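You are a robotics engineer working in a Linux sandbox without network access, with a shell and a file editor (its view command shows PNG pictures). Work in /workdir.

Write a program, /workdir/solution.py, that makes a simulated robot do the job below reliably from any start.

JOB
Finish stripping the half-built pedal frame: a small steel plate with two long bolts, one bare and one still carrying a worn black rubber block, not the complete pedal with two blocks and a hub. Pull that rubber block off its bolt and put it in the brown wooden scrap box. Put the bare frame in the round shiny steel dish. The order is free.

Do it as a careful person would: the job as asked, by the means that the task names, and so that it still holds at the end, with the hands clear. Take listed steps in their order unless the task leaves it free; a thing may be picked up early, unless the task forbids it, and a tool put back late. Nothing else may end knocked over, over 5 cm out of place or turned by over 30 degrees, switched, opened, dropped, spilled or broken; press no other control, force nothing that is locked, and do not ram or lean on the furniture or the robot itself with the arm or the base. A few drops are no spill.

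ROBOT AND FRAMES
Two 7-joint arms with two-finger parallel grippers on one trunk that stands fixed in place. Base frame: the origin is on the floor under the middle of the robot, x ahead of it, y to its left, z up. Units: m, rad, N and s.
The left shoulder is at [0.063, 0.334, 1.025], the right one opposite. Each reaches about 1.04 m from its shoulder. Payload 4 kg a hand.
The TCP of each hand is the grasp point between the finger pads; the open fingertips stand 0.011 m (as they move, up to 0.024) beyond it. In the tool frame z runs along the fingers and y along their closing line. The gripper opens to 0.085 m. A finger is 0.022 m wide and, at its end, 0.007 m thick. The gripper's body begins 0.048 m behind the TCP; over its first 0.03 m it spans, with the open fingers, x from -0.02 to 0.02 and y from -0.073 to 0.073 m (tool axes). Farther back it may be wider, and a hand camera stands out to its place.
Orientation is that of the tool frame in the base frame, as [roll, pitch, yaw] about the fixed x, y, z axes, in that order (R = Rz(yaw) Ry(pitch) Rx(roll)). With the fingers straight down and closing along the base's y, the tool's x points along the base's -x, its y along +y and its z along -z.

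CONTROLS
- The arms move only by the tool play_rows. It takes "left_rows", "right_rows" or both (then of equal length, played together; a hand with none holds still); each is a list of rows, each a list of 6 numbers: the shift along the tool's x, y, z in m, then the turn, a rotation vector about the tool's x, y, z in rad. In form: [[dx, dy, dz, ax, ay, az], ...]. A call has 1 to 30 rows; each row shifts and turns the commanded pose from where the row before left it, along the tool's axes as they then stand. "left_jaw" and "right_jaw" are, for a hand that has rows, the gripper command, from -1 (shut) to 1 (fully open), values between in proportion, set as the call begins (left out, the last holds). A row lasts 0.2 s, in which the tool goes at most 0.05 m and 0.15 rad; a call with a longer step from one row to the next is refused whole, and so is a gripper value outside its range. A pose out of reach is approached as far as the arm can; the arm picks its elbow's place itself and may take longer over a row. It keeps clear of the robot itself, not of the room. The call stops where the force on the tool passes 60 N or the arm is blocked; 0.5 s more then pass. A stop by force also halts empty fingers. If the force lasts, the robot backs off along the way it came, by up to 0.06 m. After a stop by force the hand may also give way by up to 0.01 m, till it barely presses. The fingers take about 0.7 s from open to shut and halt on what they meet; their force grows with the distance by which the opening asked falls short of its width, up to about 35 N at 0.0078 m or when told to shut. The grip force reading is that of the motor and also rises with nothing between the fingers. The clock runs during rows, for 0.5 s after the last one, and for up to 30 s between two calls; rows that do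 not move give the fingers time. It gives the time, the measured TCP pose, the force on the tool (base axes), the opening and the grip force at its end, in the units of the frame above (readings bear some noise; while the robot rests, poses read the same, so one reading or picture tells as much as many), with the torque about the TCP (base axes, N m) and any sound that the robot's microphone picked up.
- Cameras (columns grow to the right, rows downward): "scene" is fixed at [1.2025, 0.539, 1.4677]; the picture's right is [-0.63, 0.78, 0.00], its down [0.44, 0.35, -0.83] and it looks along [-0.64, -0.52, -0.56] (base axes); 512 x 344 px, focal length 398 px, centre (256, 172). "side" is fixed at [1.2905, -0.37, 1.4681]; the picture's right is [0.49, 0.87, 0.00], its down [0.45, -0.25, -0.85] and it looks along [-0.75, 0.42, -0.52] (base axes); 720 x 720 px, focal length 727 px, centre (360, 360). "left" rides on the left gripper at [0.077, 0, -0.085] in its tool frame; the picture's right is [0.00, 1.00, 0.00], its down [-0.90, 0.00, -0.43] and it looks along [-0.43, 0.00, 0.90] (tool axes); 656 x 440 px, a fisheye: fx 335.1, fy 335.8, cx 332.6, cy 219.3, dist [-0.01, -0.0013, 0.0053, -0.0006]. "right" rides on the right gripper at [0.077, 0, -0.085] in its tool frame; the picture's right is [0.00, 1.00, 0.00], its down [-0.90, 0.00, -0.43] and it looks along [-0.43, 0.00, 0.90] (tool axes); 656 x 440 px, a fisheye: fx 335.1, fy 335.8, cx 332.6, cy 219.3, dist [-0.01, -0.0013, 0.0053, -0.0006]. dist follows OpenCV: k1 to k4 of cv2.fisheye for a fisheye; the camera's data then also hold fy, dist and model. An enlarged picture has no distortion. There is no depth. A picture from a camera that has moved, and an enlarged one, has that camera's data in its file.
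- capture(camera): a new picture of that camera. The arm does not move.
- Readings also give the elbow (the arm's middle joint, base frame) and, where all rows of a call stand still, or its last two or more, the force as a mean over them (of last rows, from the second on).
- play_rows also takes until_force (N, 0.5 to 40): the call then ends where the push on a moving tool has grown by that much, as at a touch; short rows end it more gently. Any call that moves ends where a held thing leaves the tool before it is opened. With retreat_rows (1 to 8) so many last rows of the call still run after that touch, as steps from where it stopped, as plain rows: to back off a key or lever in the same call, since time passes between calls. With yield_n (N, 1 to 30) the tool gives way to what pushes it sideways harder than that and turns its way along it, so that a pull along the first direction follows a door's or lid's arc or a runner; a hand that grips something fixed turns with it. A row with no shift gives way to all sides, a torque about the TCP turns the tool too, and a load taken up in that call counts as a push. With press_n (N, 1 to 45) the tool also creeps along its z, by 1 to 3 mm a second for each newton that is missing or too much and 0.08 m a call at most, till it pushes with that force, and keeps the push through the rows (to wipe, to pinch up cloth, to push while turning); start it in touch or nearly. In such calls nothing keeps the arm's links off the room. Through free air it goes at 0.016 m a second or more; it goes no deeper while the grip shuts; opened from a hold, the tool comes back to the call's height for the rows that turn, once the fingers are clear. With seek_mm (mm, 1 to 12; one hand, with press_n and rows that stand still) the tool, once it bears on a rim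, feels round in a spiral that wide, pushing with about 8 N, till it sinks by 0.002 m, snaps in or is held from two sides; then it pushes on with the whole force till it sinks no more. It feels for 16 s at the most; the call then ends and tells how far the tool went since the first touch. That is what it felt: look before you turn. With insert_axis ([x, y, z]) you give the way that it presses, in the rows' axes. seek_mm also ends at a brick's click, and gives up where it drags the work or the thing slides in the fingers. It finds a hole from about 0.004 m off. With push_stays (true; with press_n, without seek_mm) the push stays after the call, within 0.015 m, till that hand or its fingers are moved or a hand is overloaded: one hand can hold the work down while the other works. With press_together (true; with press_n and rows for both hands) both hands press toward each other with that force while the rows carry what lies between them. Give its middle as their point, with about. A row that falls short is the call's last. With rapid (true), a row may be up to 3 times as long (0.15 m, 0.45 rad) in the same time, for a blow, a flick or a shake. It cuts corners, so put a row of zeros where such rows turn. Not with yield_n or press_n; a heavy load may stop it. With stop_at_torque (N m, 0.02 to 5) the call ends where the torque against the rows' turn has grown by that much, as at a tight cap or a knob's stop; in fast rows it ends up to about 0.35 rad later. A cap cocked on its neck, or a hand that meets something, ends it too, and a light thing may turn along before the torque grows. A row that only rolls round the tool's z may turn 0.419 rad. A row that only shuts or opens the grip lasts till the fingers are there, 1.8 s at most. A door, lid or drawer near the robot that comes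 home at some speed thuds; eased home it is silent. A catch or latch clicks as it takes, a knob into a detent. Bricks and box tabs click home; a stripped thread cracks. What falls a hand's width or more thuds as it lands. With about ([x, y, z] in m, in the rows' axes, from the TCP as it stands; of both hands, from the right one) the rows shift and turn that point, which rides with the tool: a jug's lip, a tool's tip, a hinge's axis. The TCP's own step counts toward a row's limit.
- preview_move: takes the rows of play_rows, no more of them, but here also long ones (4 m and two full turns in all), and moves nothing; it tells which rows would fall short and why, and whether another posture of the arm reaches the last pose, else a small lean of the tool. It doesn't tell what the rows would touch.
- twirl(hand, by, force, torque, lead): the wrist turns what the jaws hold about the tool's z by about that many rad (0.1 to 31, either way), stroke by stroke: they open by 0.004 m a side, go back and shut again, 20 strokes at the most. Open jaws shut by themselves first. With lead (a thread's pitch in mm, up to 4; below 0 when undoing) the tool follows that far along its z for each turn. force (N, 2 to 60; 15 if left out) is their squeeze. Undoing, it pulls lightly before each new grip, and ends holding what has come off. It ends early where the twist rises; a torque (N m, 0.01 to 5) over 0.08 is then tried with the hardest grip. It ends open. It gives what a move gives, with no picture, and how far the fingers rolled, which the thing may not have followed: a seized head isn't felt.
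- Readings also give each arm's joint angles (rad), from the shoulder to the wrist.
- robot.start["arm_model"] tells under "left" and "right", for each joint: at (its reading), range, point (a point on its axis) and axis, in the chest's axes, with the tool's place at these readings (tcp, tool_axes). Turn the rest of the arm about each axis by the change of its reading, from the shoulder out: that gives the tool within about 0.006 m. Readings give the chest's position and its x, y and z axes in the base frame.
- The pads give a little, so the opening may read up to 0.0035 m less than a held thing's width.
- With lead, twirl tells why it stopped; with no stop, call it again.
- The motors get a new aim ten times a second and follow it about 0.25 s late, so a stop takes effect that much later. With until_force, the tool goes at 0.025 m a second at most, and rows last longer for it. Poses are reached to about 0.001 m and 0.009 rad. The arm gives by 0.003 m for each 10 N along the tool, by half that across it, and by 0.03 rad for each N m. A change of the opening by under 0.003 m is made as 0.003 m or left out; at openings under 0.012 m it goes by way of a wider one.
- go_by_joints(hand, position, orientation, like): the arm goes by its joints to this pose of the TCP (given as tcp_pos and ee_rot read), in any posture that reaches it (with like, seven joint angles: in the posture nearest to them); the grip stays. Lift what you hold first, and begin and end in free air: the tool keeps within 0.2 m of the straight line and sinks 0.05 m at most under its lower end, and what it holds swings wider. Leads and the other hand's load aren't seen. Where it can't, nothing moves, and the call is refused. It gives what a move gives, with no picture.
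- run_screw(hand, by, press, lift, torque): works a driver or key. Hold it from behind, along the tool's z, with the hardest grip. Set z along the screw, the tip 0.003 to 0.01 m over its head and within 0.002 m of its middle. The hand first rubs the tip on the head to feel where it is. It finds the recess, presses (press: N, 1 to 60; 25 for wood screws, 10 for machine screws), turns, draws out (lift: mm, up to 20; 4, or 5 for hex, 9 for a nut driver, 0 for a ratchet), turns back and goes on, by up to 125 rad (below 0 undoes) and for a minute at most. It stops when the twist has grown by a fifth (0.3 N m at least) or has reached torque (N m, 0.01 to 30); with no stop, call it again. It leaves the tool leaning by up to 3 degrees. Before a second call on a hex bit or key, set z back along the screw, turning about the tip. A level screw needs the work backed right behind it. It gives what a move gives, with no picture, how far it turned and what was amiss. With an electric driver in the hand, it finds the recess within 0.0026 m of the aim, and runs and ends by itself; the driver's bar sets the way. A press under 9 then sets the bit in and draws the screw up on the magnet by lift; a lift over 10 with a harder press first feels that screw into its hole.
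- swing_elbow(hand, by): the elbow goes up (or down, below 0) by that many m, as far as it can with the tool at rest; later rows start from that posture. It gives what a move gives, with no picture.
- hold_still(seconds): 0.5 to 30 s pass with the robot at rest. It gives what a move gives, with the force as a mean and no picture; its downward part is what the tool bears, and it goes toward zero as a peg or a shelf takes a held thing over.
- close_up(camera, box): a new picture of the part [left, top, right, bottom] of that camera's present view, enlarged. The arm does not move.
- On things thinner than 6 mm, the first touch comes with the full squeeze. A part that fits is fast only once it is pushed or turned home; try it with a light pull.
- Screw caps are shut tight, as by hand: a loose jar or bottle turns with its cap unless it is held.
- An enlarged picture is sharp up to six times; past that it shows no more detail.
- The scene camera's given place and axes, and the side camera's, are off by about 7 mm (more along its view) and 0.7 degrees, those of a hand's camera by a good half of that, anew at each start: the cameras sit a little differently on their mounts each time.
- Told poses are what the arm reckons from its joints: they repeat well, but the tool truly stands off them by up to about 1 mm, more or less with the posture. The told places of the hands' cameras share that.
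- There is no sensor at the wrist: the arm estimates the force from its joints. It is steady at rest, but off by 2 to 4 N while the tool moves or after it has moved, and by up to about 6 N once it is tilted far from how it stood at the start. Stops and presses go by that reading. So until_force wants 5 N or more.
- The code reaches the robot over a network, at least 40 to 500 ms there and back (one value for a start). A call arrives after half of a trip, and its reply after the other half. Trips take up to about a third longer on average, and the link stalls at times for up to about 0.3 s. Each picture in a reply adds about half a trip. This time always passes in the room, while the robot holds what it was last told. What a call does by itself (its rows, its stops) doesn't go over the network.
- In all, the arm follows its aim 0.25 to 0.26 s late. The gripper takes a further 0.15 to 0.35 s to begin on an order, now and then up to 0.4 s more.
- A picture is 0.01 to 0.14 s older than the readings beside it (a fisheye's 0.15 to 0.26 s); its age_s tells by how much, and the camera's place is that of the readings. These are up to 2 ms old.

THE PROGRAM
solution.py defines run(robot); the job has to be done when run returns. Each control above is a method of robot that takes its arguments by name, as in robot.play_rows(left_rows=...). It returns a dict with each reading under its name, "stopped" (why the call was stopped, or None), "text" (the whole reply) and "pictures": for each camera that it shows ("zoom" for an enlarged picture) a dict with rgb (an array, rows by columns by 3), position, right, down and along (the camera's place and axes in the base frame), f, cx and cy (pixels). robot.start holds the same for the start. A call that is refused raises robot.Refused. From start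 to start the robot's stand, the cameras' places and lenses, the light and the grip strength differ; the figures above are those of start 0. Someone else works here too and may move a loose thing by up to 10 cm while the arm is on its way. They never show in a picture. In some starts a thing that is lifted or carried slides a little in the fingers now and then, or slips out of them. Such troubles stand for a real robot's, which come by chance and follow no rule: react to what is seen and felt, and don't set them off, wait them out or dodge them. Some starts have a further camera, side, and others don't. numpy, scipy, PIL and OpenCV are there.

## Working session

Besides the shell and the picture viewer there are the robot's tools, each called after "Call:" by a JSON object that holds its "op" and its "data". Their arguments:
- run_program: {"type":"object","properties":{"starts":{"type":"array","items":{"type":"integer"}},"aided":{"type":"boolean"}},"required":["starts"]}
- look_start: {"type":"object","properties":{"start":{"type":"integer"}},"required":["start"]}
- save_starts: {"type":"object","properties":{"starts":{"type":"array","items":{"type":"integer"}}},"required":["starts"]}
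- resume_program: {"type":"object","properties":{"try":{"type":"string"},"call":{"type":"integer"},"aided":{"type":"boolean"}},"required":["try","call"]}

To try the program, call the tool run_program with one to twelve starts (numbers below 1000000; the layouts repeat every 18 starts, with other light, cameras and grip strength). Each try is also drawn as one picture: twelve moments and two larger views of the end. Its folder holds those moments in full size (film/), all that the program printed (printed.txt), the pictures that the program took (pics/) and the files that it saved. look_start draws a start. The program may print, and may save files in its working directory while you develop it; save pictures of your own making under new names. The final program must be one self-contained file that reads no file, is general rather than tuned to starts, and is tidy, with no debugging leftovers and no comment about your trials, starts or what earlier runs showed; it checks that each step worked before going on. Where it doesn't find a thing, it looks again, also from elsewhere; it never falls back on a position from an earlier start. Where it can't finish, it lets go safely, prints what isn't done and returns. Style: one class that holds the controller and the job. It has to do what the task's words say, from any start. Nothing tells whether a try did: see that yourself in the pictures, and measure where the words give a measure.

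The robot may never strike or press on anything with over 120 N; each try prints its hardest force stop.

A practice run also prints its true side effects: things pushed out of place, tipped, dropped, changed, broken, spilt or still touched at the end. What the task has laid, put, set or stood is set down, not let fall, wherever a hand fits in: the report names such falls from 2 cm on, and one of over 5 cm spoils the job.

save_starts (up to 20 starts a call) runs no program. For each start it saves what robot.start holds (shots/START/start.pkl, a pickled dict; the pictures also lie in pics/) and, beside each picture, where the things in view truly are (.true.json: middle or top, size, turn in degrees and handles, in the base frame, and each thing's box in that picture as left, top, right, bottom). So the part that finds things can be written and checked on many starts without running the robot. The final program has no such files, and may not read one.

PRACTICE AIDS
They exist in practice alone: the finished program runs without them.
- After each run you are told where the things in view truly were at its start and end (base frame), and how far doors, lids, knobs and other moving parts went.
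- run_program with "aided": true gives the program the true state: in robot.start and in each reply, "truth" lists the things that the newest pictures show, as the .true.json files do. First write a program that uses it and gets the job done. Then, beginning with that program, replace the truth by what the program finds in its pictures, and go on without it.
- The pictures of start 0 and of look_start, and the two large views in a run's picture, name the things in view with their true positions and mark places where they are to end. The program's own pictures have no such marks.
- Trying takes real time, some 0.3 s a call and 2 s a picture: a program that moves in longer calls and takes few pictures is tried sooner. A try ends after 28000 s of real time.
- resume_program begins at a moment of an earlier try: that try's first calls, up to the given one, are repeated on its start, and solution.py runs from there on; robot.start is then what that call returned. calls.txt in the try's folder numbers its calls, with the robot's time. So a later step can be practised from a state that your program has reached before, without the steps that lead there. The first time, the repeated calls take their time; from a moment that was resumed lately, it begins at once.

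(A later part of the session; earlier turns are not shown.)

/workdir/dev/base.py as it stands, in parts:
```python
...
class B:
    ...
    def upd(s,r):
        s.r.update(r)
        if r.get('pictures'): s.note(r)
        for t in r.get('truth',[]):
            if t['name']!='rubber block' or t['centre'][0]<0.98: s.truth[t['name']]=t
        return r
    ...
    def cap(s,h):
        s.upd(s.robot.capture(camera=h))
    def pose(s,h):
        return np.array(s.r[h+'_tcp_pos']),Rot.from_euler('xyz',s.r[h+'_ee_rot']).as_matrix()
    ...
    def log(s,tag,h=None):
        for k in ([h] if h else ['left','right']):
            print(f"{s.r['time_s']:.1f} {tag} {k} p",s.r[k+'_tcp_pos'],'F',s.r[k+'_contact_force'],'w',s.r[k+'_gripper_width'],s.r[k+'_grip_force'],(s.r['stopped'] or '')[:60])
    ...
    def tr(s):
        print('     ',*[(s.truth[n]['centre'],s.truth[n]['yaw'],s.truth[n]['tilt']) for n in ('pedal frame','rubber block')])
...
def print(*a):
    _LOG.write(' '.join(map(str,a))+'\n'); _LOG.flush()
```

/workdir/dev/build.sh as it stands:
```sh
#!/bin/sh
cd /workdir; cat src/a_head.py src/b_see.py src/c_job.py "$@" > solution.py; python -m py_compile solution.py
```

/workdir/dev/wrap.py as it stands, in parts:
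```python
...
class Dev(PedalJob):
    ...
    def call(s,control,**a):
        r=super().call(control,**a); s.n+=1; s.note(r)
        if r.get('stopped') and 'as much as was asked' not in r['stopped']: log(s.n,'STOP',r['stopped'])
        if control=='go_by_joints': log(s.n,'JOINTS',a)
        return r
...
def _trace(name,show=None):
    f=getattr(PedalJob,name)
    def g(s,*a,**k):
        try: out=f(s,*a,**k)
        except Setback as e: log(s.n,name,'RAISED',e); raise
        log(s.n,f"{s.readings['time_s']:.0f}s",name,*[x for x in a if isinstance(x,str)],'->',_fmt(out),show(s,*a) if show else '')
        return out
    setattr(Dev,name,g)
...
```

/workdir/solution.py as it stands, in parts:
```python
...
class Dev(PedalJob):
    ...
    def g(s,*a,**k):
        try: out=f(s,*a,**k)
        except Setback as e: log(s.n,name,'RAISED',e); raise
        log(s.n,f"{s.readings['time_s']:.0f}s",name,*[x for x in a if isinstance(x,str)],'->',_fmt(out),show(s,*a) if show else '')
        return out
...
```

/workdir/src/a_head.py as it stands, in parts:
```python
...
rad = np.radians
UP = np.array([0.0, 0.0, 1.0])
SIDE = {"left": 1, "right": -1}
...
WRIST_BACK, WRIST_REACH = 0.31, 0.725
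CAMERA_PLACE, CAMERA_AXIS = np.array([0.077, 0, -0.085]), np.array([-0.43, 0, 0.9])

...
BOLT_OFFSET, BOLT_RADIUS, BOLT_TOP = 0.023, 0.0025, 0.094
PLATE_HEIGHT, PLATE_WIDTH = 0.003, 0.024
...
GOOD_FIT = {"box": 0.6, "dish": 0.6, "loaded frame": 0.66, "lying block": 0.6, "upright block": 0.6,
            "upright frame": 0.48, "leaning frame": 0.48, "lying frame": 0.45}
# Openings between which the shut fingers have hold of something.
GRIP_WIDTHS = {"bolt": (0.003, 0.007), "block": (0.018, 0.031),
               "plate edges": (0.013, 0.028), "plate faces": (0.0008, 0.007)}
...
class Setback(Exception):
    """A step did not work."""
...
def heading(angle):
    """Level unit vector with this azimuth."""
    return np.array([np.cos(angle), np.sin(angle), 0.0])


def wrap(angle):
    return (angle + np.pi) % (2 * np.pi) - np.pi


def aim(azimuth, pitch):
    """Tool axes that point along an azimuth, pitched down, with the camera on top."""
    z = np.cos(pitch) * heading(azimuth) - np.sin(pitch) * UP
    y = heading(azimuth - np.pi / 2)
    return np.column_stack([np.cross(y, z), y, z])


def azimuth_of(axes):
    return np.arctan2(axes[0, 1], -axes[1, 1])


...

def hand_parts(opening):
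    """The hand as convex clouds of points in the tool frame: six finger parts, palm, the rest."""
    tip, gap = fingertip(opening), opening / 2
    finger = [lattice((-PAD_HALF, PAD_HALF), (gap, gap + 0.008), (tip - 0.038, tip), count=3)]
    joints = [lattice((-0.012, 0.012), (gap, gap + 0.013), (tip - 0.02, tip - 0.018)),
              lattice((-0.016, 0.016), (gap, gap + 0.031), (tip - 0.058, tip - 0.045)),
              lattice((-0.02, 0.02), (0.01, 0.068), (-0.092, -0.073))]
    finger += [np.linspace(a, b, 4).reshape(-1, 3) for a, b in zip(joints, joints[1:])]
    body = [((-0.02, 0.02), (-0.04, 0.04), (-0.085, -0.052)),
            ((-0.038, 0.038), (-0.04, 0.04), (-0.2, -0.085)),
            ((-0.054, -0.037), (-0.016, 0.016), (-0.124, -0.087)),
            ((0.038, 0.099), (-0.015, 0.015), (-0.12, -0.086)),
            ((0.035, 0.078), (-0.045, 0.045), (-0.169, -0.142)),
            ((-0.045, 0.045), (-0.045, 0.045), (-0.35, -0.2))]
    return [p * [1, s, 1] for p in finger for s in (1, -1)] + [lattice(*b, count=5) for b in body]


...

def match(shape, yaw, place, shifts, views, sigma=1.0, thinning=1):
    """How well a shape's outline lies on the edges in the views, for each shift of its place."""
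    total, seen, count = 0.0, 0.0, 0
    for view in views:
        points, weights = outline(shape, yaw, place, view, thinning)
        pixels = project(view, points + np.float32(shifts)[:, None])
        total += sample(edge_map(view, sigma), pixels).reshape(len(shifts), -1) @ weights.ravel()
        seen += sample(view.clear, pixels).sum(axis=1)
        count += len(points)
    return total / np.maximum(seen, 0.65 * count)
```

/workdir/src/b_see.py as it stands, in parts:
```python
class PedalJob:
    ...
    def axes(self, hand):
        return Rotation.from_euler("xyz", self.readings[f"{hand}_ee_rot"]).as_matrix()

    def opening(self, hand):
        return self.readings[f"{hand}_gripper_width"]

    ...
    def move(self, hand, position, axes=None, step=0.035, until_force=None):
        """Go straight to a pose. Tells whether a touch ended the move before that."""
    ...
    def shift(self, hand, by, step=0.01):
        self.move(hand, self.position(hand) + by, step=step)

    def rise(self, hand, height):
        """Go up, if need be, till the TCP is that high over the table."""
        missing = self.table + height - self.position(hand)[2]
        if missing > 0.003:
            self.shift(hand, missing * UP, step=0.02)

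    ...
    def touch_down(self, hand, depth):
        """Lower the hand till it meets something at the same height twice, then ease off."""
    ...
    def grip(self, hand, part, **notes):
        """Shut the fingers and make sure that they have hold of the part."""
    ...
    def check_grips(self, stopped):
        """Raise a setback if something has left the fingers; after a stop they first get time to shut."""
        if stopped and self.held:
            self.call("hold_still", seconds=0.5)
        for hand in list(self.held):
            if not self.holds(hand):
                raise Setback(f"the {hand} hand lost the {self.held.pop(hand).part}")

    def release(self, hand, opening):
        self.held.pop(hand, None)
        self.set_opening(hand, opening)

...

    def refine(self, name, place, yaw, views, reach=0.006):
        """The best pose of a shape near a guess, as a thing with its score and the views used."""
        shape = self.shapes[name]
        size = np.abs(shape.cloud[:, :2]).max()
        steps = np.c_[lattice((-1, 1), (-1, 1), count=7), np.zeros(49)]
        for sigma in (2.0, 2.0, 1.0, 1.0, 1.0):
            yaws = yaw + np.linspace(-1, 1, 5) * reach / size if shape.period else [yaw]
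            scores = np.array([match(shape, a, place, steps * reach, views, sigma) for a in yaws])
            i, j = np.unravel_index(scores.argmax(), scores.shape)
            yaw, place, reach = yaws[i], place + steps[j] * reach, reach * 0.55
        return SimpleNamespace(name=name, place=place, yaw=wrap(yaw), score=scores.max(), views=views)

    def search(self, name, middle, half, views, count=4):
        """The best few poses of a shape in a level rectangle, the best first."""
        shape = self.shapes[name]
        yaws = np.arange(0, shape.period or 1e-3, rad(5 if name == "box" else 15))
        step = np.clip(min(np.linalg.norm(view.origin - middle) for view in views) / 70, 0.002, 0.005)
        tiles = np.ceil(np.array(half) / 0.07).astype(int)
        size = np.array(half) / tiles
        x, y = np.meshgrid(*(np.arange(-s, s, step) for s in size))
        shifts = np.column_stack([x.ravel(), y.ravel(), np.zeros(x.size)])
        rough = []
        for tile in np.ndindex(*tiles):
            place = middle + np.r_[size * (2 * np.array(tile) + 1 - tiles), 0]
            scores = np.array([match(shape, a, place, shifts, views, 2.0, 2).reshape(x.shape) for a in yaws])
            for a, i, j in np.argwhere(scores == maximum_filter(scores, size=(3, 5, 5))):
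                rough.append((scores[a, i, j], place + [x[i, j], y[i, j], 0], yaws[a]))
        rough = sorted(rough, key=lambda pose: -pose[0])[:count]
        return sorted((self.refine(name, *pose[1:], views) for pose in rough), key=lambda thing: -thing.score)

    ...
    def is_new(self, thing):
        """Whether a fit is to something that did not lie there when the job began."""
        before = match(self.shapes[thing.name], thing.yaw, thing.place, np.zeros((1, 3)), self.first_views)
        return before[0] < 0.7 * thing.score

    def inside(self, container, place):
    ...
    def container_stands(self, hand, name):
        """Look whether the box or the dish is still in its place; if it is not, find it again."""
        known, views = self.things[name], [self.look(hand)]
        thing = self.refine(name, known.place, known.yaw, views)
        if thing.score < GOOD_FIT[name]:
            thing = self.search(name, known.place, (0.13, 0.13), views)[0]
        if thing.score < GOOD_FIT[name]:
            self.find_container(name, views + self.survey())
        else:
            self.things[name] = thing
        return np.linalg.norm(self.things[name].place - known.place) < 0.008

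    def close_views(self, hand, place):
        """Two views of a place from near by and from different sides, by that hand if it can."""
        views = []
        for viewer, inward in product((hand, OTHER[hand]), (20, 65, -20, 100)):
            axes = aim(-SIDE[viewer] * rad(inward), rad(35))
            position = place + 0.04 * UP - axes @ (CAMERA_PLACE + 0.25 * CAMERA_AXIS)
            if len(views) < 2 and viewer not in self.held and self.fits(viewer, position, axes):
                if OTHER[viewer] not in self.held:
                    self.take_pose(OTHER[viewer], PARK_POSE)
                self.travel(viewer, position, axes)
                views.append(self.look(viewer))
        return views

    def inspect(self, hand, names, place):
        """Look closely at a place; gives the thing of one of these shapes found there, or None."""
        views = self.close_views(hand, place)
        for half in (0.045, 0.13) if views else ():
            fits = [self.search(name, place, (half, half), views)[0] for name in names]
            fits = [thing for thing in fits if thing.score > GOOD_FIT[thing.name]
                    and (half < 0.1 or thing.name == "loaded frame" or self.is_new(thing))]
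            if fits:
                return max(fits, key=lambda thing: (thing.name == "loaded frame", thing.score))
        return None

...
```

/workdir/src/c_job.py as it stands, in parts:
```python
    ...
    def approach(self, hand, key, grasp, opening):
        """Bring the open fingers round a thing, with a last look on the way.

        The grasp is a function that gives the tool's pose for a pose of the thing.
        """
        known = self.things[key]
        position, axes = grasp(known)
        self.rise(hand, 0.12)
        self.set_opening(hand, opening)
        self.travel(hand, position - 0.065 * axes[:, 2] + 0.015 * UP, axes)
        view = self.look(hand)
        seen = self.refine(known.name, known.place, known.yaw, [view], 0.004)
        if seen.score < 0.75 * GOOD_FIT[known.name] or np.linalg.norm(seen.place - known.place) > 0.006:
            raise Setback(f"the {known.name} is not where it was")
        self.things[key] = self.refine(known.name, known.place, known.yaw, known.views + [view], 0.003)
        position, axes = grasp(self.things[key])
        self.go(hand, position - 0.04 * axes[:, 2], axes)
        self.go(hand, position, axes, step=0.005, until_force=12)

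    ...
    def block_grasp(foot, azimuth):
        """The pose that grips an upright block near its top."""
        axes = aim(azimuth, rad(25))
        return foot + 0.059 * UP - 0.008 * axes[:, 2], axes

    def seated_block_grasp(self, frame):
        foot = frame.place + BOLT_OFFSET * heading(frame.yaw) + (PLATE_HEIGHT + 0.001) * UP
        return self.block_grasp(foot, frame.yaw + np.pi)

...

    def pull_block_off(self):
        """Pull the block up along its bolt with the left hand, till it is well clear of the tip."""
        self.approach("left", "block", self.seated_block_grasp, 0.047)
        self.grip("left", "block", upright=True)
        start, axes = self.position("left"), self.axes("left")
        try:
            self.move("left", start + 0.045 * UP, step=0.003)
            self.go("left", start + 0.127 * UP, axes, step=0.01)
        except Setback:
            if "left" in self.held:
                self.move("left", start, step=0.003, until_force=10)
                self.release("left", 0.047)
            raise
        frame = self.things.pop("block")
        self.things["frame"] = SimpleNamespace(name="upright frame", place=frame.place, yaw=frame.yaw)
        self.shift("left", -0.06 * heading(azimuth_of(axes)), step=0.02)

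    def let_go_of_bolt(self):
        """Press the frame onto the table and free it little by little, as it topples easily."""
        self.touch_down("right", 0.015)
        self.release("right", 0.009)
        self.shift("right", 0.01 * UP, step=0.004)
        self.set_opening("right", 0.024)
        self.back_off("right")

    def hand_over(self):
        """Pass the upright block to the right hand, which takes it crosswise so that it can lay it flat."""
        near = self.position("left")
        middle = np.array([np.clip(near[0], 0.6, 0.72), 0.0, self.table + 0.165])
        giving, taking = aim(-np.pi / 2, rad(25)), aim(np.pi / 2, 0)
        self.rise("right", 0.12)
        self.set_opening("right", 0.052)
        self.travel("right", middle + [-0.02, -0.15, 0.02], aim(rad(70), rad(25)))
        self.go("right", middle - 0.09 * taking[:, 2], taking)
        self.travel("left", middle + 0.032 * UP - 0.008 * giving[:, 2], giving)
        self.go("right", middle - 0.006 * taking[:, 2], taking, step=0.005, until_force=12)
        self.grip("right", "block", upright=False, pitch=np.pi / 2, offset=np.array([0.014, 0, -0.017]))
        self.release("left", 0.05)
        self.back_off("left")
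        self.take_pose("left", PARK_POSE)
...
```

```bash
cd /workdir && cat > dev/e8.py <<'EOF'
def run(robot):
    b=B(robot); g,R=b.pose('left'); h,Q=b.pose('right'); b.log('start')
    def st(t):
        p,A=b.pose('left'); q,C=b.pose('right')
        print(t,'L',((p-g)*1000).round(1),np.degrees(Rot.from_matrix(R.T@A).as_rotvec()).round(1),b.r['left_contact_force'],b.r['left_gripper_width'],'| R',((q-h)*1000).round(1),np.degrees(Rot.from_matrix(Q.T@C).as_rotvec()).round(1),b.r['right_contact_force'],b.r['right_wrist_torque'],b.r['right_gripper_width'],b.r['stopped'])
    up=np.array([0,0,1.])
    def step(l,r,n=2):
        b.upd(robot.play_rows(left_rows=[list(map(float,np.r_[R.T@up*l/n,0,0,0]))]*n,right_rows=[list(map(float,np.r_[Q.T@up*r/n,0,0,0]))]*n))
    cl=cr=0
    for i in range(3):
        step(0,-0.003); cr-=0.003; st(f'press {cr:.3f}')
    b.cap('left'); b.tr()
    z0=b.pose('right')[0][2]
    for i in range(16):
        d=max(0,b.pose('right')[0][2]-z0)
        step(0.005,-d-0.0); cl+=0.005; cr-=d; st(f'pull {cl:.3f} {cr:.4f}')
        if i%2: b.cap('left'); b.tr()
        if b.pose('left')[0][2]-g[2]>0.02: break
    b.cap('left'); b.tr()
    step(0.127-cl,0,10); st('end'); b.cap('left'); b.tr()
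EOF
cat dev/base.py dev/e8.py > solution.py
```

```text
(no output)
```

Call:
{"op": "resume_program", "data": {"try": "015_start9", "call": 44, "aided": true}}

```text
start 9: the program ran to its end; ended at 109 s after 13 calls; force stops 0; side effects: pedal frame is still touched; pedal block is still touched; picture: runs/017_start9/film.png
truly, at the start (base frame, m): rubber block middle [0.665, 0.073, 0.845], turned -90.0 degrees; wooden box top [0.68, -0.3, 0.81], turned -90.0 degrees; pedal frame middle [0.665, 0.05, 0.803], turned -90.0 degrees; parts dish top [0.67, 0.3, 0.814], turned -90.0 degrees; steel parts dish middle [0.67, 0.3, 0.821], turned -90.0 degrees; old clamp middle [0.616, -0.226, 0.822], turned -100.0 degrees; old link plate middle [0.621, -0.267, 0.827], turned -70.0 degrees
truly, at the end (base frame, m): block bolt middle [0.667, 0.073, 0.848], turned -89.0 degrees; rubber block middle [0.665, 0.072, 0.972], turned -86.0 degrees; wooden box top [0.68, -0.3, 0.81], turned -90.0 degrees; pedal frame middle [0.668, 0.051, 0.804], turned -89.0 degrees; parts dish top [0.67, 0.3, 0.814], turned -90.0 degrees; pedal end plate middle [0.83, 0.02, 0.801], turned -70.0 degrees; centre punch middle [0.83, -0.081, 0.804], turned -108.0 degrees; pedal barrel middle [0.896, 0.01, 0.808], turned 30.0 degrees; bearing cup middle [0.901, 0.043, 0.806], turned -90.0 degrees; old race middle [0.68, -0.222, 0.816], turned -94.0 degrees; old clamp middle [0.616, -0.226, 0.822], turned -100.0 degrees; old link plate middle [0.73, -0.225, 0.811], turned -86.0 degrees; open spanner middle [0.88, -0.128, 0.804], turned -113.0 degrees; keyed washer middle [0.926, -0.03, 0.801], turned -90.0 degrees; keyed washer middle [0.934, -0.01, 0.801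], turned -90.0 degrees; steel parts dish middle [0.67, 0.3, 0.821], turned -90.0 degrees
```

```bash
cd /workdir && cat runs/017*/log.txt
```

```text
96.6 start left p [0.6644, 0.0792, 0.8661] F [-0.7, -0.3, -1.9] w 0.0256 37.1 
96.6 start right p [0.6613, 0.0209, 0.8328] F [3.3, 0.0, 0.7] w 0.0044 33.7 
press -0.003 L [0.  0.1 0. ] [0. 0. 0.] [-0.6, -0.1, -2.1] 0.0256 | R [ 0.1  0.1 -0.2] [0.  0.1 0. ] [2.5, -1.1, 3.6] [0.29, 0.1, 0.0] 0.0044 None
press -0.006 L [0.1 0.2 0. ] [0. 0. 0.] [-0.6, -0.2, -2.1] 0.0256 | R [ 0.3  0.4 -4. ] [-0.1  0.2  0. ] [1.6, -0.8, 3.7] [0.25, 0.08, -0.01] 0.0044 None
press -0.009 L [0.2 0.4 0. ] [ 0.1 -0.1 -0. ] [-0.5, 0.3, -1.9] 0.0256 | R [ 0.7  0.6 -4.7] [ 0.   0.3 -0.1] [0.8, -1.5, 6.5] [0.19, 0.07, 0.06] 0.0044 None
      ([0.666, 0.049, 0.803], -88.0, 0) ([0.665, 0.072, 0.845], -88.0, 0)
pull 0.005 -0.0090 L [0.4 1.1 1.4] [ 0.2 -0.7 -0.1] [1.2, 0.5, -11.0] 0.0256 | R [ 0.7  1.5 -4.5] [0.2 0.7 0.2] [2.0, -0.9, 6.3] [0.58, -0.08, 0.03] 0.0044 None
pull 0.010 -0.0092 L [1.1 0.4 5.3] [ 0.3 -0.9 -0. ] [2.1, 1.1, -15.5] 0.0252 | R [ 1.7  1.6 -1. ] [0.2 1.  0.3] [1.2, -1.9, 10.7] [0.61, -0.03, -0.02] 0.0044 None
      ([0.667, 0.051, 0.808], -87.0, 1) ([0.666, 0.073, 0.85], -87.0, 1)
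pull 0.015 -0.0129 L [0.2 0.6 4.7] [ 0.5 -1.3 -0.2] [3.4, 1.9, -19.8] 0.0252 | R [ 1.5  2.  -1.7] [0.4 1.3 0.3] [-1.4, -1.9, 15.8] [0.85, 0.03, -0.14] 0.0048 None
pull 0.020 -0.0159 L [ 2.  -1.3 28.3] [0.5 0.4 0.6] [0.8, 2.7, -0.3] 0.0248 | R [ 1.6  1.3 -4.9] [-0.1  1.1  0.1] [0.2, -2.5, 15.1] [0.27, 0.04, 0.08] 0.0044 None
      ([0.668, 0.05, 0.804], -90.0, 2) ([0.667, 0.071, 0.874], -86.0, 2)
      ([0.668, 0.05, 0.804], -90.0, 2) ([0.667, 0.071, 0.873], -86.0, 2)
end L [  0.5  -0.5 127.5] [ 0.4 -0.2  0.2] [2.3, -3.3, -3.3] 0.0248 | R [ 1.6  1.9 -4.8] [-0.2  1.  -0.3] [0.8, -1.4, 14.4] [0.17, 0.04, 0.08] 0.0044 None
      ([0.668, 0.051, 0.804], -89.0, 2) ([0.665, 0.072, 0.973], -86.0, 2)
```

```bash
cd /workdir && ls runs/015_start10/pics; cat runs/015_start10/log.txt | cut -c1-200; cat dev/mont.py; cat dev/t7.py
```

```text
000_left.json
000_left.png
000_right.json
000_right.png
000_scene.json
000_scene.png
000_side.json
000_side.png
005_left.json
005_left.png
006_right.json
006_right.png
009_left.json
009_left.png
011_left.json
011_left.png
014_left.json
014_left.png
017_right.json
017_right.png
020_right.json
020_right.png
022_right.json
022_right.png
030_right.json
030_right.png
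036_right.json
036_right.png
042_right.json
042_right.png
047_right.json
047_right.png
052_left.json
052_left.png
090_right.json
090_right.png
106_right.json
106_right.png
111_left.json
111_left.png
116_left.json
116_left.png
123_left.json
123_left.png
134_left.json
134_left.png
151_left.json
151_left.png
157_left.json
157_left.png
19 32s get_bearings -> None 0.8004 <box [ 0.7296 -0.3003  0.8004] 90 s=0.98> <dish [0.7206 0.2972 0.8004] 0 s=0.94> <loaded frame [0.7153 0.0495 0.8004] 90 s=0.84>
28 76s inspect right -> <loaded frame [0.7152 0.0495 0.8004] 90 s=0.92> pedal[0.715, 0.05, 0.803] -90/0 rubbe[0.715, 0.073, 0.845] -90/0
28 76s plan_strip -> (np.float64(0.7853981633974483), np.float64(0.0)) 
35 88s approach right block -> None <loaded frame [0.7154 0.0494 0.8004] 90 s=0.89>pedal[0.715, 0.05, 0.803] -90/0 rubbe[0.715, 0.073, 0.845] -90/0
36 89s grip right bolt -> None w=0.0046 F=25.8
43 100s approach left block -> None <loaded frame [0.7173 0.0488 0.8004] 94 s=0.73>pedal[0.715, 0.049, 0.803] -90/0 rubbe[0.715, 0.072, 0.845] -90/0
44 102s grip left block -> None w=0.0255 F=30.2
47 110s pull_block_off -> None 
53 120s touch_down right -> None [0.7112 0.0218 0.8285] F=[2.3, 0.2, 0.5]
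65 142s grip right block -> None w=0.0252 F=29.9
68 149s hand_over -> None 
71 153s container_stands right box -> True <box [ 0.7307 -0.3009  0.8004] 90 s=0.95>pedal[0.715, 0.049, 0.803] -91/0 rubbe[0.73, -0.301, 0.982] -92/54
80 177s touch_down right -> None [ 0.7287 -0.315   0.8647] F=[2.5, -1.3, 0.2]
84 183s container_stands right box -> True <box [ 0.7306 -0.3009  0.8004] 90 s=0.99>pedal[0.715, 0.049, 0.803] -91/0 rubbe[0.724, -0.309, 0.85] -128/62
93 198s inspect left -> <upright frame [0.7152 0.047  0.8004] 89 s=0.86> pedal[0.715, 0.049, 0.803] -91/0 rubbe[0.724, -0.309, 0.85] -128/62
93 198s plan_pick frame dish -> ('left', np.float64(3.141592653589793), np.float64(0.7330382 
101 210s approach left frame -> None <upright frame [0.7151 0.047  0.8004] 89 s=0.85>pedal[0.715, 0.049, 0.803] -91/0 rubbe[0.724, -0.309, 0.85] -128/62
105 218s touch_down left -> None [0.7156 0.0546 0.8247] F=[0.2, 1.2, 3.0]
106 219s grip left plate edges -> None w=0.0245 F=30.3
109 223s container_stands left dish -> True <dish [0.7198 0.2993 0.8004] 0 s=0.66>pedal[0.72, 0.299, 0.866] -89/0 rubbe[0.724, -0.309, 0.85] -128/62
117 238s touch_down left -> None [0.7219 0.3054 0.8393] F=[1.3, 0.3, 1.1]
129 256s frame_is_in_dish -> True pedal[0.722, 0.299, 0.817] -90/0 rubbe[0.724, -0.309, 0.85] -128/62
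PRINT Done: the block is in the scrap box and the frame is in the dish.
import sys,cv2,numpy as np
out=sys.argv[1]; cols=int(sys.argv[2]); w=int(sys.argv[3]); fs=sys.argv[4:]
ims=[]
for f in fs:
    im=cv2.imread(f); h=int(im.shape[0]*w/im.shape[1]); im=cv2.resize(im,(w,h),interpolation=cv2.INTER_AREA)
    cv2.putText(im,'/'.join(f.replace('/pics','').split('/')[-2:])[:-4],(3,14),0,0.45,(0,255,255),1); ims.append(im)
rows=[]
for i in range(0,len(ims),cols):
    r=ims[i:i+cols]; H=max(x.shape[0] for x in r)
    r=[np.pad(x,((0,H-x.shape[0]),(0,0),(0,0))) for x in r]; r+= [np.zeros((H,w,3),np.uint8)]*(cols-len(r))
    rows.append(np.hstack(r))
cv2.imwrite(out,np.vstack(rows))
from off import *
m=load_mod(['src/a_head.py','src/b_see.py','src/c_job.py'])
job,S=calibrated(m,'runs/015_start9')
print([x.f.split('/')[-1][:-4] for x in S[10:24]])
T=lambda n,x,y,a: NS(name=n,place=np.array([x,y,job.table]),yaw=np.radians(a))
ims=[]
for ii,t in (((15,16),T('loaded frame',0.6345,0.0467,-145)),((17,18),T('lying block',0.7526,0.118,151))):
    for i in ii:
        v=view(job,S[i]); ims.append(draw(m,job,v,[t],200,2)); print(S[i].f,m.match(job.shapes[t.name],t.yaw,t.place,np.zeros((1,3)),[v]))
tile(ims,4,'/tmp/m1.png')
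```

```bash
cd /workdir && P=runs/015_start10/pics; python dev/mont.py /tmp/m.png 2 800 $P/020_right.png $P/022_right.png $P/090_right.png $P/106_right.png
```

```text
(no output)
```

View /tmp/m.png

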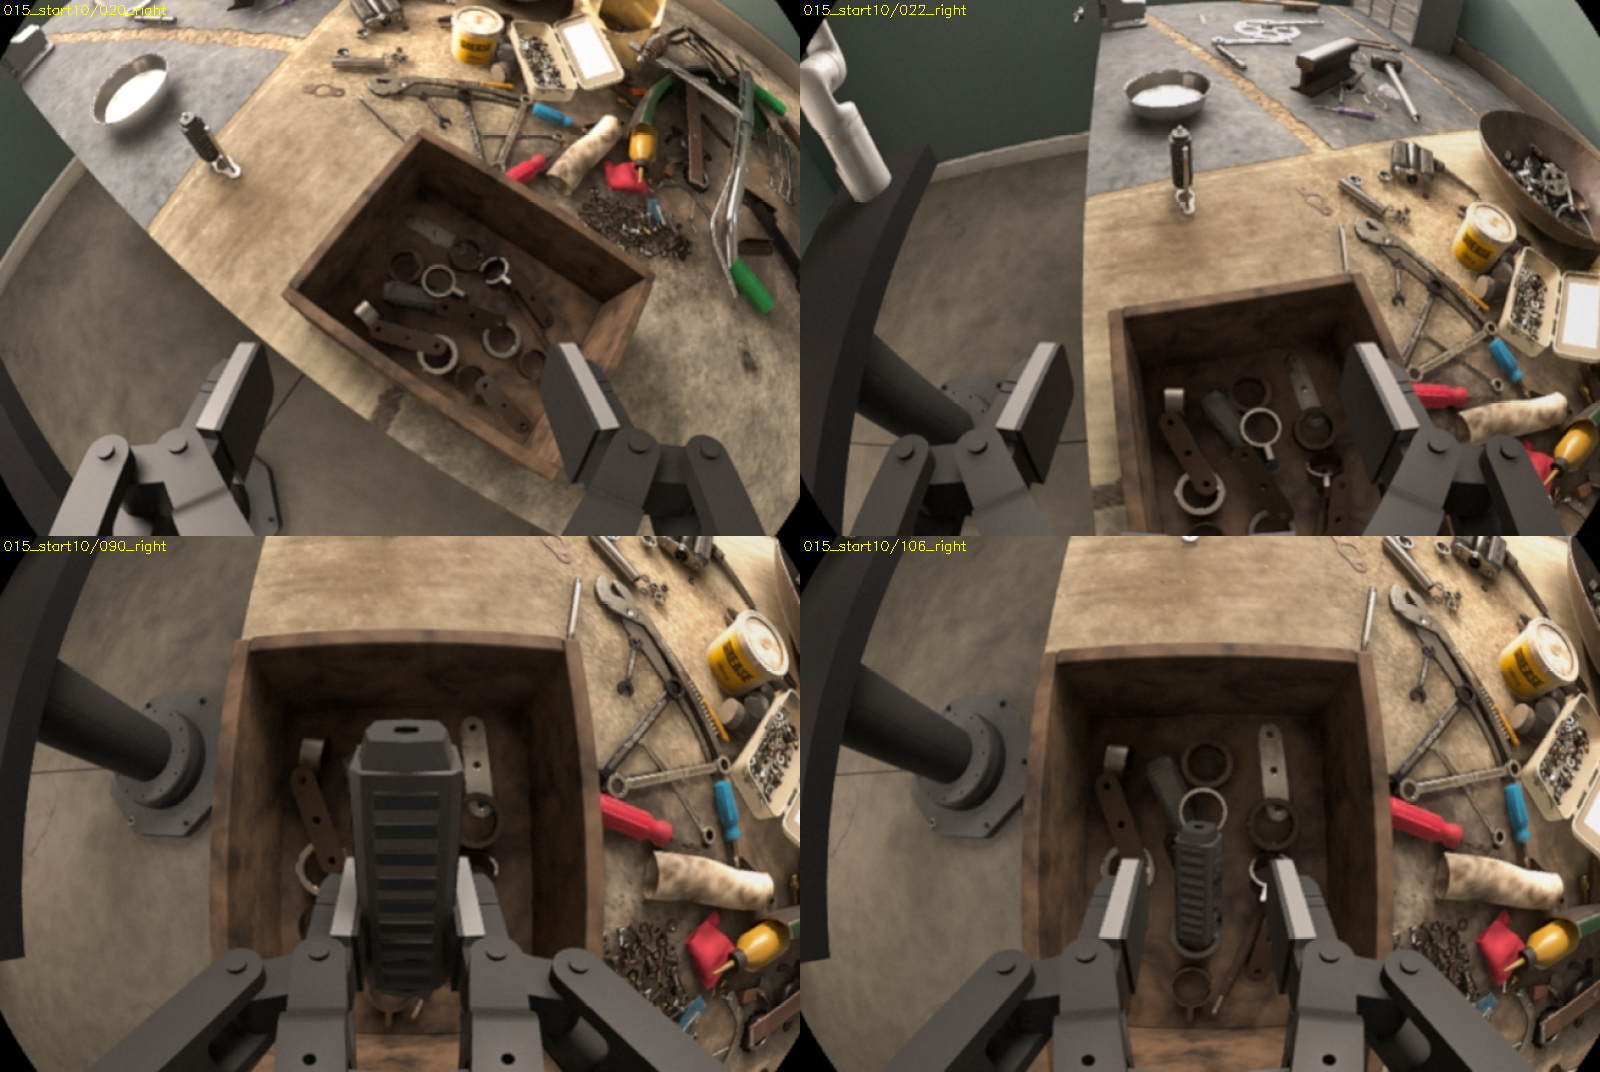

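```bash
cd /workdir && python - <<'EOF'
import re
def sub(f,a,b):
    s=open(f).read(); assert s.count(a)==1,(f,a,s.count(a)); open(f,'w').write(s.replace(a,b))
A,B,C='src/a_head.py','src/b_see.py','src/c_job.py'
sub(A,"CAMERA_PLACE, CAMERA_AXIS = np.array([0.077, 0, -0.085]), np.array([-0.43, 0, 0.9])",
      "CAMERA_PLACE, CLEAR_SIGHT = np.array([0.077, 0, -0.085]), np.array([-0.28, 0, 0.96])")
sub(A,'"bolt": (0.003, 0.007)','"bolt": (0.003, 0.009)')
sub(A,'''def match(shape, yaw, place, shifts, views, sigma=1.0, thinning=1):
    """How well a shape's outline lies on the edges in the views, for each shift of its place."""
''','''def match(shape, yaw, place, views, shifts=((0, 0, 0),), sigma=1.0, thinning=1, share=0.65):
    """How well a shape's outline lies on the edges in the views, for each shift of its place.

    The score drops where less than the given share of the outline is in sight.
    """
''')
sub(A,"np.maximum(seen, 0.65 * count)","np.maximum(seen, share * count)")
sub(A,'''def hand_parts(opening):''','''def block_foot(frame):
    """The point at which the block stands on a loaded frame."""
    return frame.place + BOLT_OFFSET * heading(frame.yaw) + (PLATE_HEIGHT + 0.001) * UP


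def hand_parts(opening):''')
sub(B,"def refine(self, name, place, yaw, views, reach=0.006):","def refine(self, name, place, yaw, views, reach=0.006, share=0.65):")
sub(B,"match(shape, a, place, steps * reach, views, sigma) for","match(shape, a, place, views, steps * reach, sigma, share=share) for")
sub(B,"match(shape, a, place, shifts, views, 2.0, 2)","match(shape, a, place, views, shifts, 2.0, 2)")
sub(B,'''        before = match(self.shapes[thing.name], thing.yaw, thing.place, np.zeros((1, 3)), self.first_views)
        return before[0] < 0.7 * thing.score
''','''        return match(self.shapes[thing.name], thing.yaw, thing.place, self.first_views)[0] < 0.7 * thing.score

    def is_good(self, thing):
        """Whether a fit is good enough to act on; on a loaded frame the block must fit by itself, too."""
        if thing.name == "loaded frame" and \\
                match(self.shapes["upright block"], thing.yaw, block_foot(thing), thing.views)[0] < 0.5:
            return False
        return thing.score > GOOD_FIT[thing.name]
''')
sub(B,"thing = self.refine(name, known.place, known.yaw, views)\n","thing = self.refine(name, known.place, known.yaw, views, share=0.35)\n")
sub(B,'''            axes = aim(-SIDE[viewer] * rad(inward), rad(35))
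            position = place + 0.04 * UP - axes @ (CAMERA_PLACE + 0.25 * CAMERA_AXIS)''','''            axes = aim(-SIDE[viewer] * rad(inward), rad(42))
            position = place + 0.04 * UP - axes @ (CAMERA_PLACE + 0.25 * CLEAR_SIGHT)''')
sub(B,"if thing.score > GOOD_FIT[thing.name]\n                    and (half","if self.is_good(thing)\n                    and (half")
sub(B,'''    def rise(self, hand, height):''','''    def nudge(self, count, **lifts):
        """Raise or lower the hands' aims by these heights, together, whatever load they bear."""
        rows = {f"{hand}_rows": [np.r_[UP @ self.axes(hand) * lift / count, 0, 0, 0].tolist()] * count
                for hand, lift in lifts.items()}
        stopped = self.call("play_rows", **rows)["stopped"]
        self.check_grips(stopped)
        if stopped:
            raise Setback(stopped)

    def rise(self, hand, height):''')
sub(C,"seen = self.refine(known.name, known.place, known.yaw, [view], 0.004)","seen = self.refine(known.name, known.place, known.yaw, [view], 0.004, share=0.45)")
sub(C,'''        foot = frame.place + BOLT_OFFSET * heading(frame.yaw) + (PLATE_HEIGHT + 0.001) * UP
        return self.block_grasp(foot, frame.yaw + np.pi)''','''        return self.block_grasp(block_foot(frame), frame.yaw + np.pi)''')
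s=open(C).read(); i=s.index("    def pull_block_off"); j=s.index("    def let_go_of_bolt")
s=s[:i]+'''    def pull_block_off(self):
        """Pull the block up along its bolt with the left hand, till it is well clear of the tip.

        The pull grows step by step till the block leaves its seat; meanwhile the right hand
        pushes down by as much as it is lifted, so that the frame stays on the table.
        """
        self.approach("left", "block", self.seated_block_grasp, 0.047)
        self.grip("left", "block", upright=True)
        frame = self.things["block"]
        self.things["frame"] = SimpleNamespace(name="upright frame", place=frame.place, yaw=frame.yaw)
        start, on_plate = self.position("left"), self.position("right")[2] - 0.005
        pulled = pushed = 0.0
        try:
            while self.position("left")[2] < start[2] + 0.02:
                if pulled > 0.08:
                    raise Setback("the block does not come off")
                push = max(self.position("right")[2] - on_plate, 0)
                pulled, pushed = pulled + 0.005, pushed + push
                self.nudge(2, left=0.005, right=-push)
            self.nudge(12, left=0.127 - pulled)
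        except Setback:
            if "left" in self.held:
                self.put_block_back(start, pulled)
            raise
        finally:
            self.nudge(3, right=max(pushed - 0.005, 0))
        del self.things["block"]
        self.shift("left", -0.06 * heading(azimuth_of(self.axes("left"))), step=0.02)

    def put_block_back(self, start, pulled):
        """Slacken the left hand's pull and let the block go on its seat, unless it is off the bolt."""
        self.nudge(4, left=min(self.position("left")[2] - start[2] - pulled, 0))
        self.move("left", start, step=0.003, until_force=8)
        if self.position("left")[2] < start[2] + 0.06:
            self.release("left", 0.047)
        else:
            self.shift("left", 0.03 * UP)

'''+s[j:]
s=s.replace('self.touch_down("right", 0.015)','self.touch_down("right", 0.04)')
open(C,'w').write(s)
sub('dev/wrap.py',"def run(robot):","""_trace('nudge',lambda s,*a:f"L={s.position('left')} {s.readings['left_contact_force']} {s.opening('left')} R={s.position('right')} {s.readings['right_contact_force']} {s.opening('right')}")
def run(robot):""")
EOF
dev/build.sh dev/wrap.py
```

```text
(no output)
```

Call:
{"op": "run_program", "data": {"starts": [9,12,13,14,15,16], "aided": true}}

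```text
start 9: the program ran to its end; ended at 312 s after 183 calls; force stops 1, the hardest at 60 N; side effects: none; picture: runs/018_start9/film.png
truly, at the start (base frame, m): rubber block middle [0.665, 0.073, 0.845], turned -90.0 degrees; wooden box top [0.68, -0.3, 0.81], turned -90.0 degrees; pedal frame middle [0.665, 0.05, 0.803], turned -90.0 degrees; parts dish top [0.67, 0.3, 0.814], turned -90.0 degrees; steel parts dish middle [0.67, 0.3, 0.821], turned -90.0 degrees; old clamp middle [0.616, -0.226, 0.822], turned -100.0 degrees; old link plate middle [0.621, -0.267, 0.827], turned -70.0 degrees
truly, at the end (base frame, m): block bolt middle [0.669, 0.323, 0.861], turned -90.0 degrees; rubber block middle [0.673, -0.31, 0.849], turned -133.0 degrees; wooden box top [0.68, -0.3, 0.81], turned -90.0 degrees; pedal frame middle [0.669, 0.3, 0.817], turned -90.0 degrees; parts dish top [0.67, 0.3, 0.814], turned -90.0 degrees; old link plate middle [0.619, -0.378, 0.821], turned -101.0 degrees; old clamp middle [0.623, -0.344, 0.817], turned -78.0 degrees; old race middle [0.625, -0.298, 0.816], turned -86.0 degrees; old link plate middle [0.621, -0.267, 0.827], turned -70.0 degrees; old clamp middle [0.669, -0.387, 0.817], turned -94.0 degrees; old link plate middle [0.671, -0.307, 0.833], turned -70.0 degrees; wooden box middle [0.68, -0.3, 0.85], turned -90.0 degrees; old race middle [0.672, -0.342, 0.816], turned -102.0 degrees; old clamp middle [0.678, -0.267, 0.842], turned -86.0 degrees; steel parts dish middle [0.67, 0.3, 0.821], turned -90.0 degrees; old clamp middle [0.616, -0.226, 0.822], turned -100.0 degrees
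Setback: stopped in row 2 (right hand): the force on the tool passed its limit at 60 N (the readings are from 
Done: the block is in the scrap box and the frame is in the dish.

start 12: the program ran to its end; ended at 404 s after 240 calls; force stops 0; side effects: none; picture: runs/018_start12/film.png
truly, at the start (base frame, m): rubber block middle [0.715, 0.073, 0.845], turned -90.0 degrees; wooden box top [0.73, -0.3, 0.81], turned -90.0 degrees; pedal frame middle [0.715, 0.05, 0.803], turned -90.0 degrees; parts dish top [0.72, 0.3, 0.814], turned -90.0 degrees; old clamp middle [0.666, -0.226, 0.822], turned -100.0 degrees; old link plate middle [0.671, -0.267, 0.827], turned -70.0 degrees; old race middle [0.675, -0.298, 0.816], turned -86.0 degrees; worn rubber block middle [0.713, -0.259, 0.822], turned 26.0 degrees; old clamp middle [0.728, -0.267, 0.842], turned -86.0 degrees; old clamp middle [0.673, -0.344, 0.817], turned -78.0 degrees; old link plate middle [0.722, -0.305, 0.835], turned -68.0 degrees; old race middle [0.73, -0.222, 0.816], turned -94.0 degrees; wooden box middle [0.73, -0.3, 0.85], turned -90.0 degrees; old link plate middle [0.669, -0.378, 0.821], turned -101.0 degrees; old race middle [0.722, -0.342, 0.816], turned -102.0 degrees
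truly, at the end (base frame, m): block bolt middle [0.72, 0.323, 0.861], turned -91.0 degrees; rubber block middle [0.725, -0.309, 0.85], turned -129.0 degrees; wooden box top [0.73, -0.3, 0.81], turned -90.0 degrees; pedal frame middle [0.72, 0.3, 0.817], turned -91.0 degrees; parts dish top [0.72, 0.3, 0.814], turned -90.0 degrees; old link plate middle [0.669, -0.378, 0.821], turned -101.0 degrees; old clamp middle [0.673, -0.344, 0.817], turned -78.0 degrees; old link plate middle [0.671, -0.267, 0.827], turned -70.0 degrees; old race middle [0.675, -0.298, 0.816], turned -86.0 degrees; old clamp middle [0.719, -0.387, 0.817], turned -94.0 degrees; old link plate middle [0.721, -0.306, 0.834], turned -70.0 degrees; wooden box middle [0.73, -0.3, 0.85], turned -90.0 degrees; old race middle [0.722, -0.342, 0.816], turned -102.0 degrees; old clamp middle [0.728, -0.267, 0.842], turned -84.0 degrees; old clamp middle [0.666, -0.226, 0.822], turned -100.0 degrees; steel parts dish middle [0.72, 0.3, 0.821], turned -90.0 degrees
truly, parts that move: water pump pliers handle turns from -30 (shut) to 1 (open) degrees: 0 at the start, 0 to 0 on the way, 0 at the end
Setback: stopped in row 2 (left hand): the arm was blocked; the commanded pose is now the measured one
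Setback: stopped in row 2 (left hand): the arm was blocked; the commanded pose is now the measured one
Done: the block is in the scrap box and the frame is in the dish.

start 13: the program ran to its end; ended at 318 s after 184 calls; force stops 1, the hardest at 60 N; side effects: scrap box was pushed out of place; ring spanner was pushed out of place; picture: runs/018_start13/film.png
truly, at the start (base frame, m): rubber block middle [0.665, 0.073, 0.845], turned -90.0 degrees; wooden box top [0.68, -0.3, 0.81], turned -90.0 degrees; pedal frame middle [0.665, 0.05, 0.803], turned -90.0 degrees; parts dish top [0.67, 0.3, 0.814], turned -90.0 degrees; steel parts dish middle [0.67, 0.3, 0.821], turned -90.0 degrees
truly, at the end (base frame, m): block bolt middle [0.672, 0.322, 0.861], turned -90.0 degrees; rubber block middle [0.761, -0.257, 0.838], turned -43.0 degrees; wooden box top [0.733, -0.261, 0.81], turned -110.0 degrees; pedal frame middle [0.671, 0.299, 0.817], turned -90.0 degrees; parts dish top [0.67, 0.3, 0.814], turned -90.0 degrees; old link plate middle [0.648, -0.314, 0.821], turned -121.0 degrees; old clamp middle [0.693, -0.339, 0.817], turned -114.0 degrees; steel parts dish middle [0.67, 0.3, 0.821], turned -90.0 degrees; old clamp middle [0.665, -0.282, 0.817], turned -98.0 degrees; old race middle [0.711, -0.297, 0.816], turned -122.0 degrees; old race middle [0.682, -0.24, 0.816], turned -106.0 degrees; wooden box middle [0.733, -0.261, 0.85], turned -110.0 degrees; old link plate middle [0.716, -0.264, 0.819], turned -76.0 degrees; old link plate middle [0.684, -0.213, 0.822], turned -81.0 degrees; rusty spindle middle [0.74, -0.321, 0.816], turned 47.0 degrees; old link plate middle [0.758, -0.329, 0.811], turned -132.0 degrees
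Setback: stopped in row 2 (right hand): the force on the tool passed its limit at 60 N (the readings are from 
Done: the block is in the scrap box and the frame is in the dish.

start 14: the program ran to its end; ended at 1119 s after 486 calls; force stops 0; side effects: parts dish was pushed out of place; pedal frame is still touched; picture: runs/018_start14/film.png
truly, at the start (base frame, m): rubber block middle [0.715, 0.073, 0.845], turned -90.0 degrees; wooden box top [0.73, -0.3, 0.81], turned -90.0 degrees; pedal frame middle [0.715, 0.05, 0.803], turned -90.0 degrees; parts dish top [0.72, 0.3, 0.814], turned -90.0 degrees; steel parts dish middle [0.72, 0.3, 0.821], turned -90.0 degrees
truly, at the end (base frame, m): block bolt middle [0.501, 0.407, 1.096], turned -20.0 degrees; rubber block middle [0.725, -0.309, 0.85], turned -127.0 degrees; wooden box top [0.73, -0.3, 0.81], turned -90.0 degrees; pedal frame middle [0.522, 0.399, 1.052], turned -20.0 degrees; parts dish top [0.724, 0.406, 0.814], turned -85.0 degrees; old link plate middle [0.669, -0.378, 0.821], turned -101.0 degrees; old clamp middle [0.673, -0.344, 0.817], turned -78.0 degrees; old link plate middle [0.671, -0.267, 0.827], turned -70.0 degrees; old race middle [0.675, -0.298, 0.816], turned -86.0 degrees; old clamp middle [0.719, -0.387, 0.817], turned -94.0 degrees; old link plate middle [0.72, -0.306, 0.834], turned -70.0 degrees; steel parts dish middle [0.724, 0.406, 0.821], turned -85.0 degrees; wooden box middle [0.73, -0.3, 0.85], turned -90.0 degrees; old race middle [0.722, -0.342, 0.816], turned -102.0 degrees; old clamp middle [0.728, -0.267, 0.842], turned -86.0 degrees; old clamp middle [0.666, -0.226, 0.822], turned -100.0 degrees
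truly, parts that move: vice jaw slides from 0 (shut) to 80 (open) mm: 0 at the start, 0 to 0 on the way, 0 at the end
Setback: stopped in row 2 (left hand): the arm was blocked; the commanded pose is now the measured one
Setback: stopped in row 2 (left hand): the arm was blocked; the commanded pose is now the measured one
Setback: the left hand lost the plate edges
Setback: the bare frame was not found
Setback: the bare frame was not found
Setback: the bare frame was not found
Setback: the bare frame was not found
Setback: no hand can get at the lying frame
Setback: no hand can get at the lying frame
Setback: the bare frame was not found
Not done: the bare frame is not in the dish.

start 15: the program ran to its end; ended at 271 s after 137 calls; force stops 0; side effects: none; picture: runs/018_start15/film.png
truly, at the start (base frame, m): rubber block middle [0.665, 0.073, 0.845], turned -90.0 degrees; wooden box top [0.68, -0.3, 0.81], turned -90.0 degrees; pedal frame middle [0.665, 0.05, 0.803], turned -90.0 degrees; parts dish top [0.67, 0.3, 0.814], turned -90.0 degrees; old clamp middle [0.616, -0.226, 0.822], turned -100.0 degrees; old link plate middle [0.621, -0.267, 0.827], turned -70.0 degrees; old race middle [0.625, -0.298, 0.816], turned -86.0 degrees; old clamp middle [0.678, -0.267, 0.842], turned -86.0 degrees; worn rubber block middle [0.663, -0.259, 0.822], turned 26.0 degrees; old race middle [0.68, -0.222, 0.816], turned -94.0 degrees; old link plate middle [0.672, -0.305, 0.835], turned -68.0 degrees; wooden box middle [0.68, -0.3, 0.85], turned -90.0 degrees; old clamp middle [0.623, -0.344, 0.817], turned -78.0 degrees; old link plate middle [0.619, -0.378, 0.821], turned -101.0 degrees; old link plate middle [0.73, -0.225, 0.811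], turned -86.0 degrees; old race middle [0.672, -0.342, 0.816], turned -102.0 degrees
truly, at the end (base frame, m): block bolt middle [0.671, 0.322, 0.861], turned -90.0 degrees; rubber block middle [0.673, -0.314, 0.846], turned -134.0 degrees; wooden box top [0.68, -0.3, 0.81], turned -90.0 degrees; pedal frame middle [0.671, 0.299, 0.817], turned -90.0 degrees; parts dish top [0.67, 0.3, 0.814], turned -90.0 degrees; old link plate middle [0.619, -0.378, 0.821], turned -101.0 degrees; old clamp middle [0.623, -0.344, 0.817], turned -78.0 degrees; old race middle [0.625, -0.298, 0.816], turned -86.0 degrees; old link plate middle [0.621, -0.267, 0.827], turned -70.0 degrees; old clamp middle [0.669, -0.387, 0.817], turned -94.0 degrees; old link plate middle [0.671, -0.307, 0.834], turned -69.0 degrees; wooden box middle [0.68, -0.3, 0.85], turned -90.0 degrees; old race middle [0.672, -0.342, 0.816], turned -102.0 degrees; old clamp middle [0.678, -0.267, 0.842], turned -85.0 degrees; steel parts dish middle [0.67, 0.3, 0.821], turned -90.0 degrees; old clamp middle [0.616, -0.226, 0.822], turned -100.0 degrees
Done: the block is in the scrap box and the frame is in the dish.

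start 16: the program ran to its end; ended at 388 s after 252 calls; force stops 1, the hardest at 60 N; side effects: none; picture: runs/018_start16/film.png
truly, at the start (base frame, m): rubber block middle [0.715, 0.073, 0.845], turned -90.0 degrees; wooden box top [0.73, -0.3, 0.81], turned -90.0 degrees; pedal frame middle [0.715, 0.05, 0.803], turned -90.0 degrees; parts dish top [0.72, 0.3, 0.814], turned -90.0 degrees; old clamp middle [0.666, -0.226, 0.822], turned -100.0 degrees; old link plate middle [0.671, -0.267, 0.827], turned -70.0 degrees; old race middle [0.675, -0.298, 0.816], turned -86.0 degrees; old clamp middle [0.728, -0.267, 0.842], turned -86.0 degrees; worn rubber block middle [0.713, -0.259, 0.822], turned 26.0 degrees; old race middle [0.73, -0.222, 0.816], turned -94.0 degrees; old clamp middle [0.673, -0.344, 0.817], turned -78.0 degrees; old link plate middle [0.722, -0.305, 0.835], turned -68.0 degrees
truly, at the end (base frame, m): block bolt middle [0.72, 0.323, 0.861], turned -91.0 degrees; rubber block middle [0.726, -0.313, 0.848], turned -112.0 degrees; wooden box top [0.73, -0.3, 0.81], turned -90.0 degrees; pedal frame middle [0.72, 0.3, 0.817], turned -91.0 degrees; parts dish top [0.72, 0.3, 0.814], turned -90.0 degrees; old link plate middle [0.669, -0.378, 0.821], turned -101.0 degrees; old clamp middle [0.673, -0.344, 0.817], turned -78.0 degrees; old link plate middle [0.671, -0.267, 0.827], turned -70.0 degrees; old race middle [0.675, -0.298, 0.816], turned -86.0 degrees; old clamp middle [0.719, -0.387, 0.817], turned -94.0 degrees; old link plate middle [0.721, -0.306, 0.834], turned -70.0 degrees; wooden box middle [0.73, -0.3, 0.85], turned -90.0 degrees; old race middle [0.722, -0.342, 0.816], turned -102.0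 degrees; old clamp middle [0.728, -0.267, 0.842], turned -86.0 degrees; old clamp middle [0.666, -0.226, 0.822], turned -100.0 degrees; steel parts dish middle [0.72, 0.3, 0.821], turned -90.0 degrees
Setback: the loaded frame is not where it was
Setback: the loaded frame is not where it was
Setback: stopped in row 2 (right hand): the force on the tool passed its limit at 60 N (the readings are from 
Done: the block is in the scrap box and the frame is in the dish.
```

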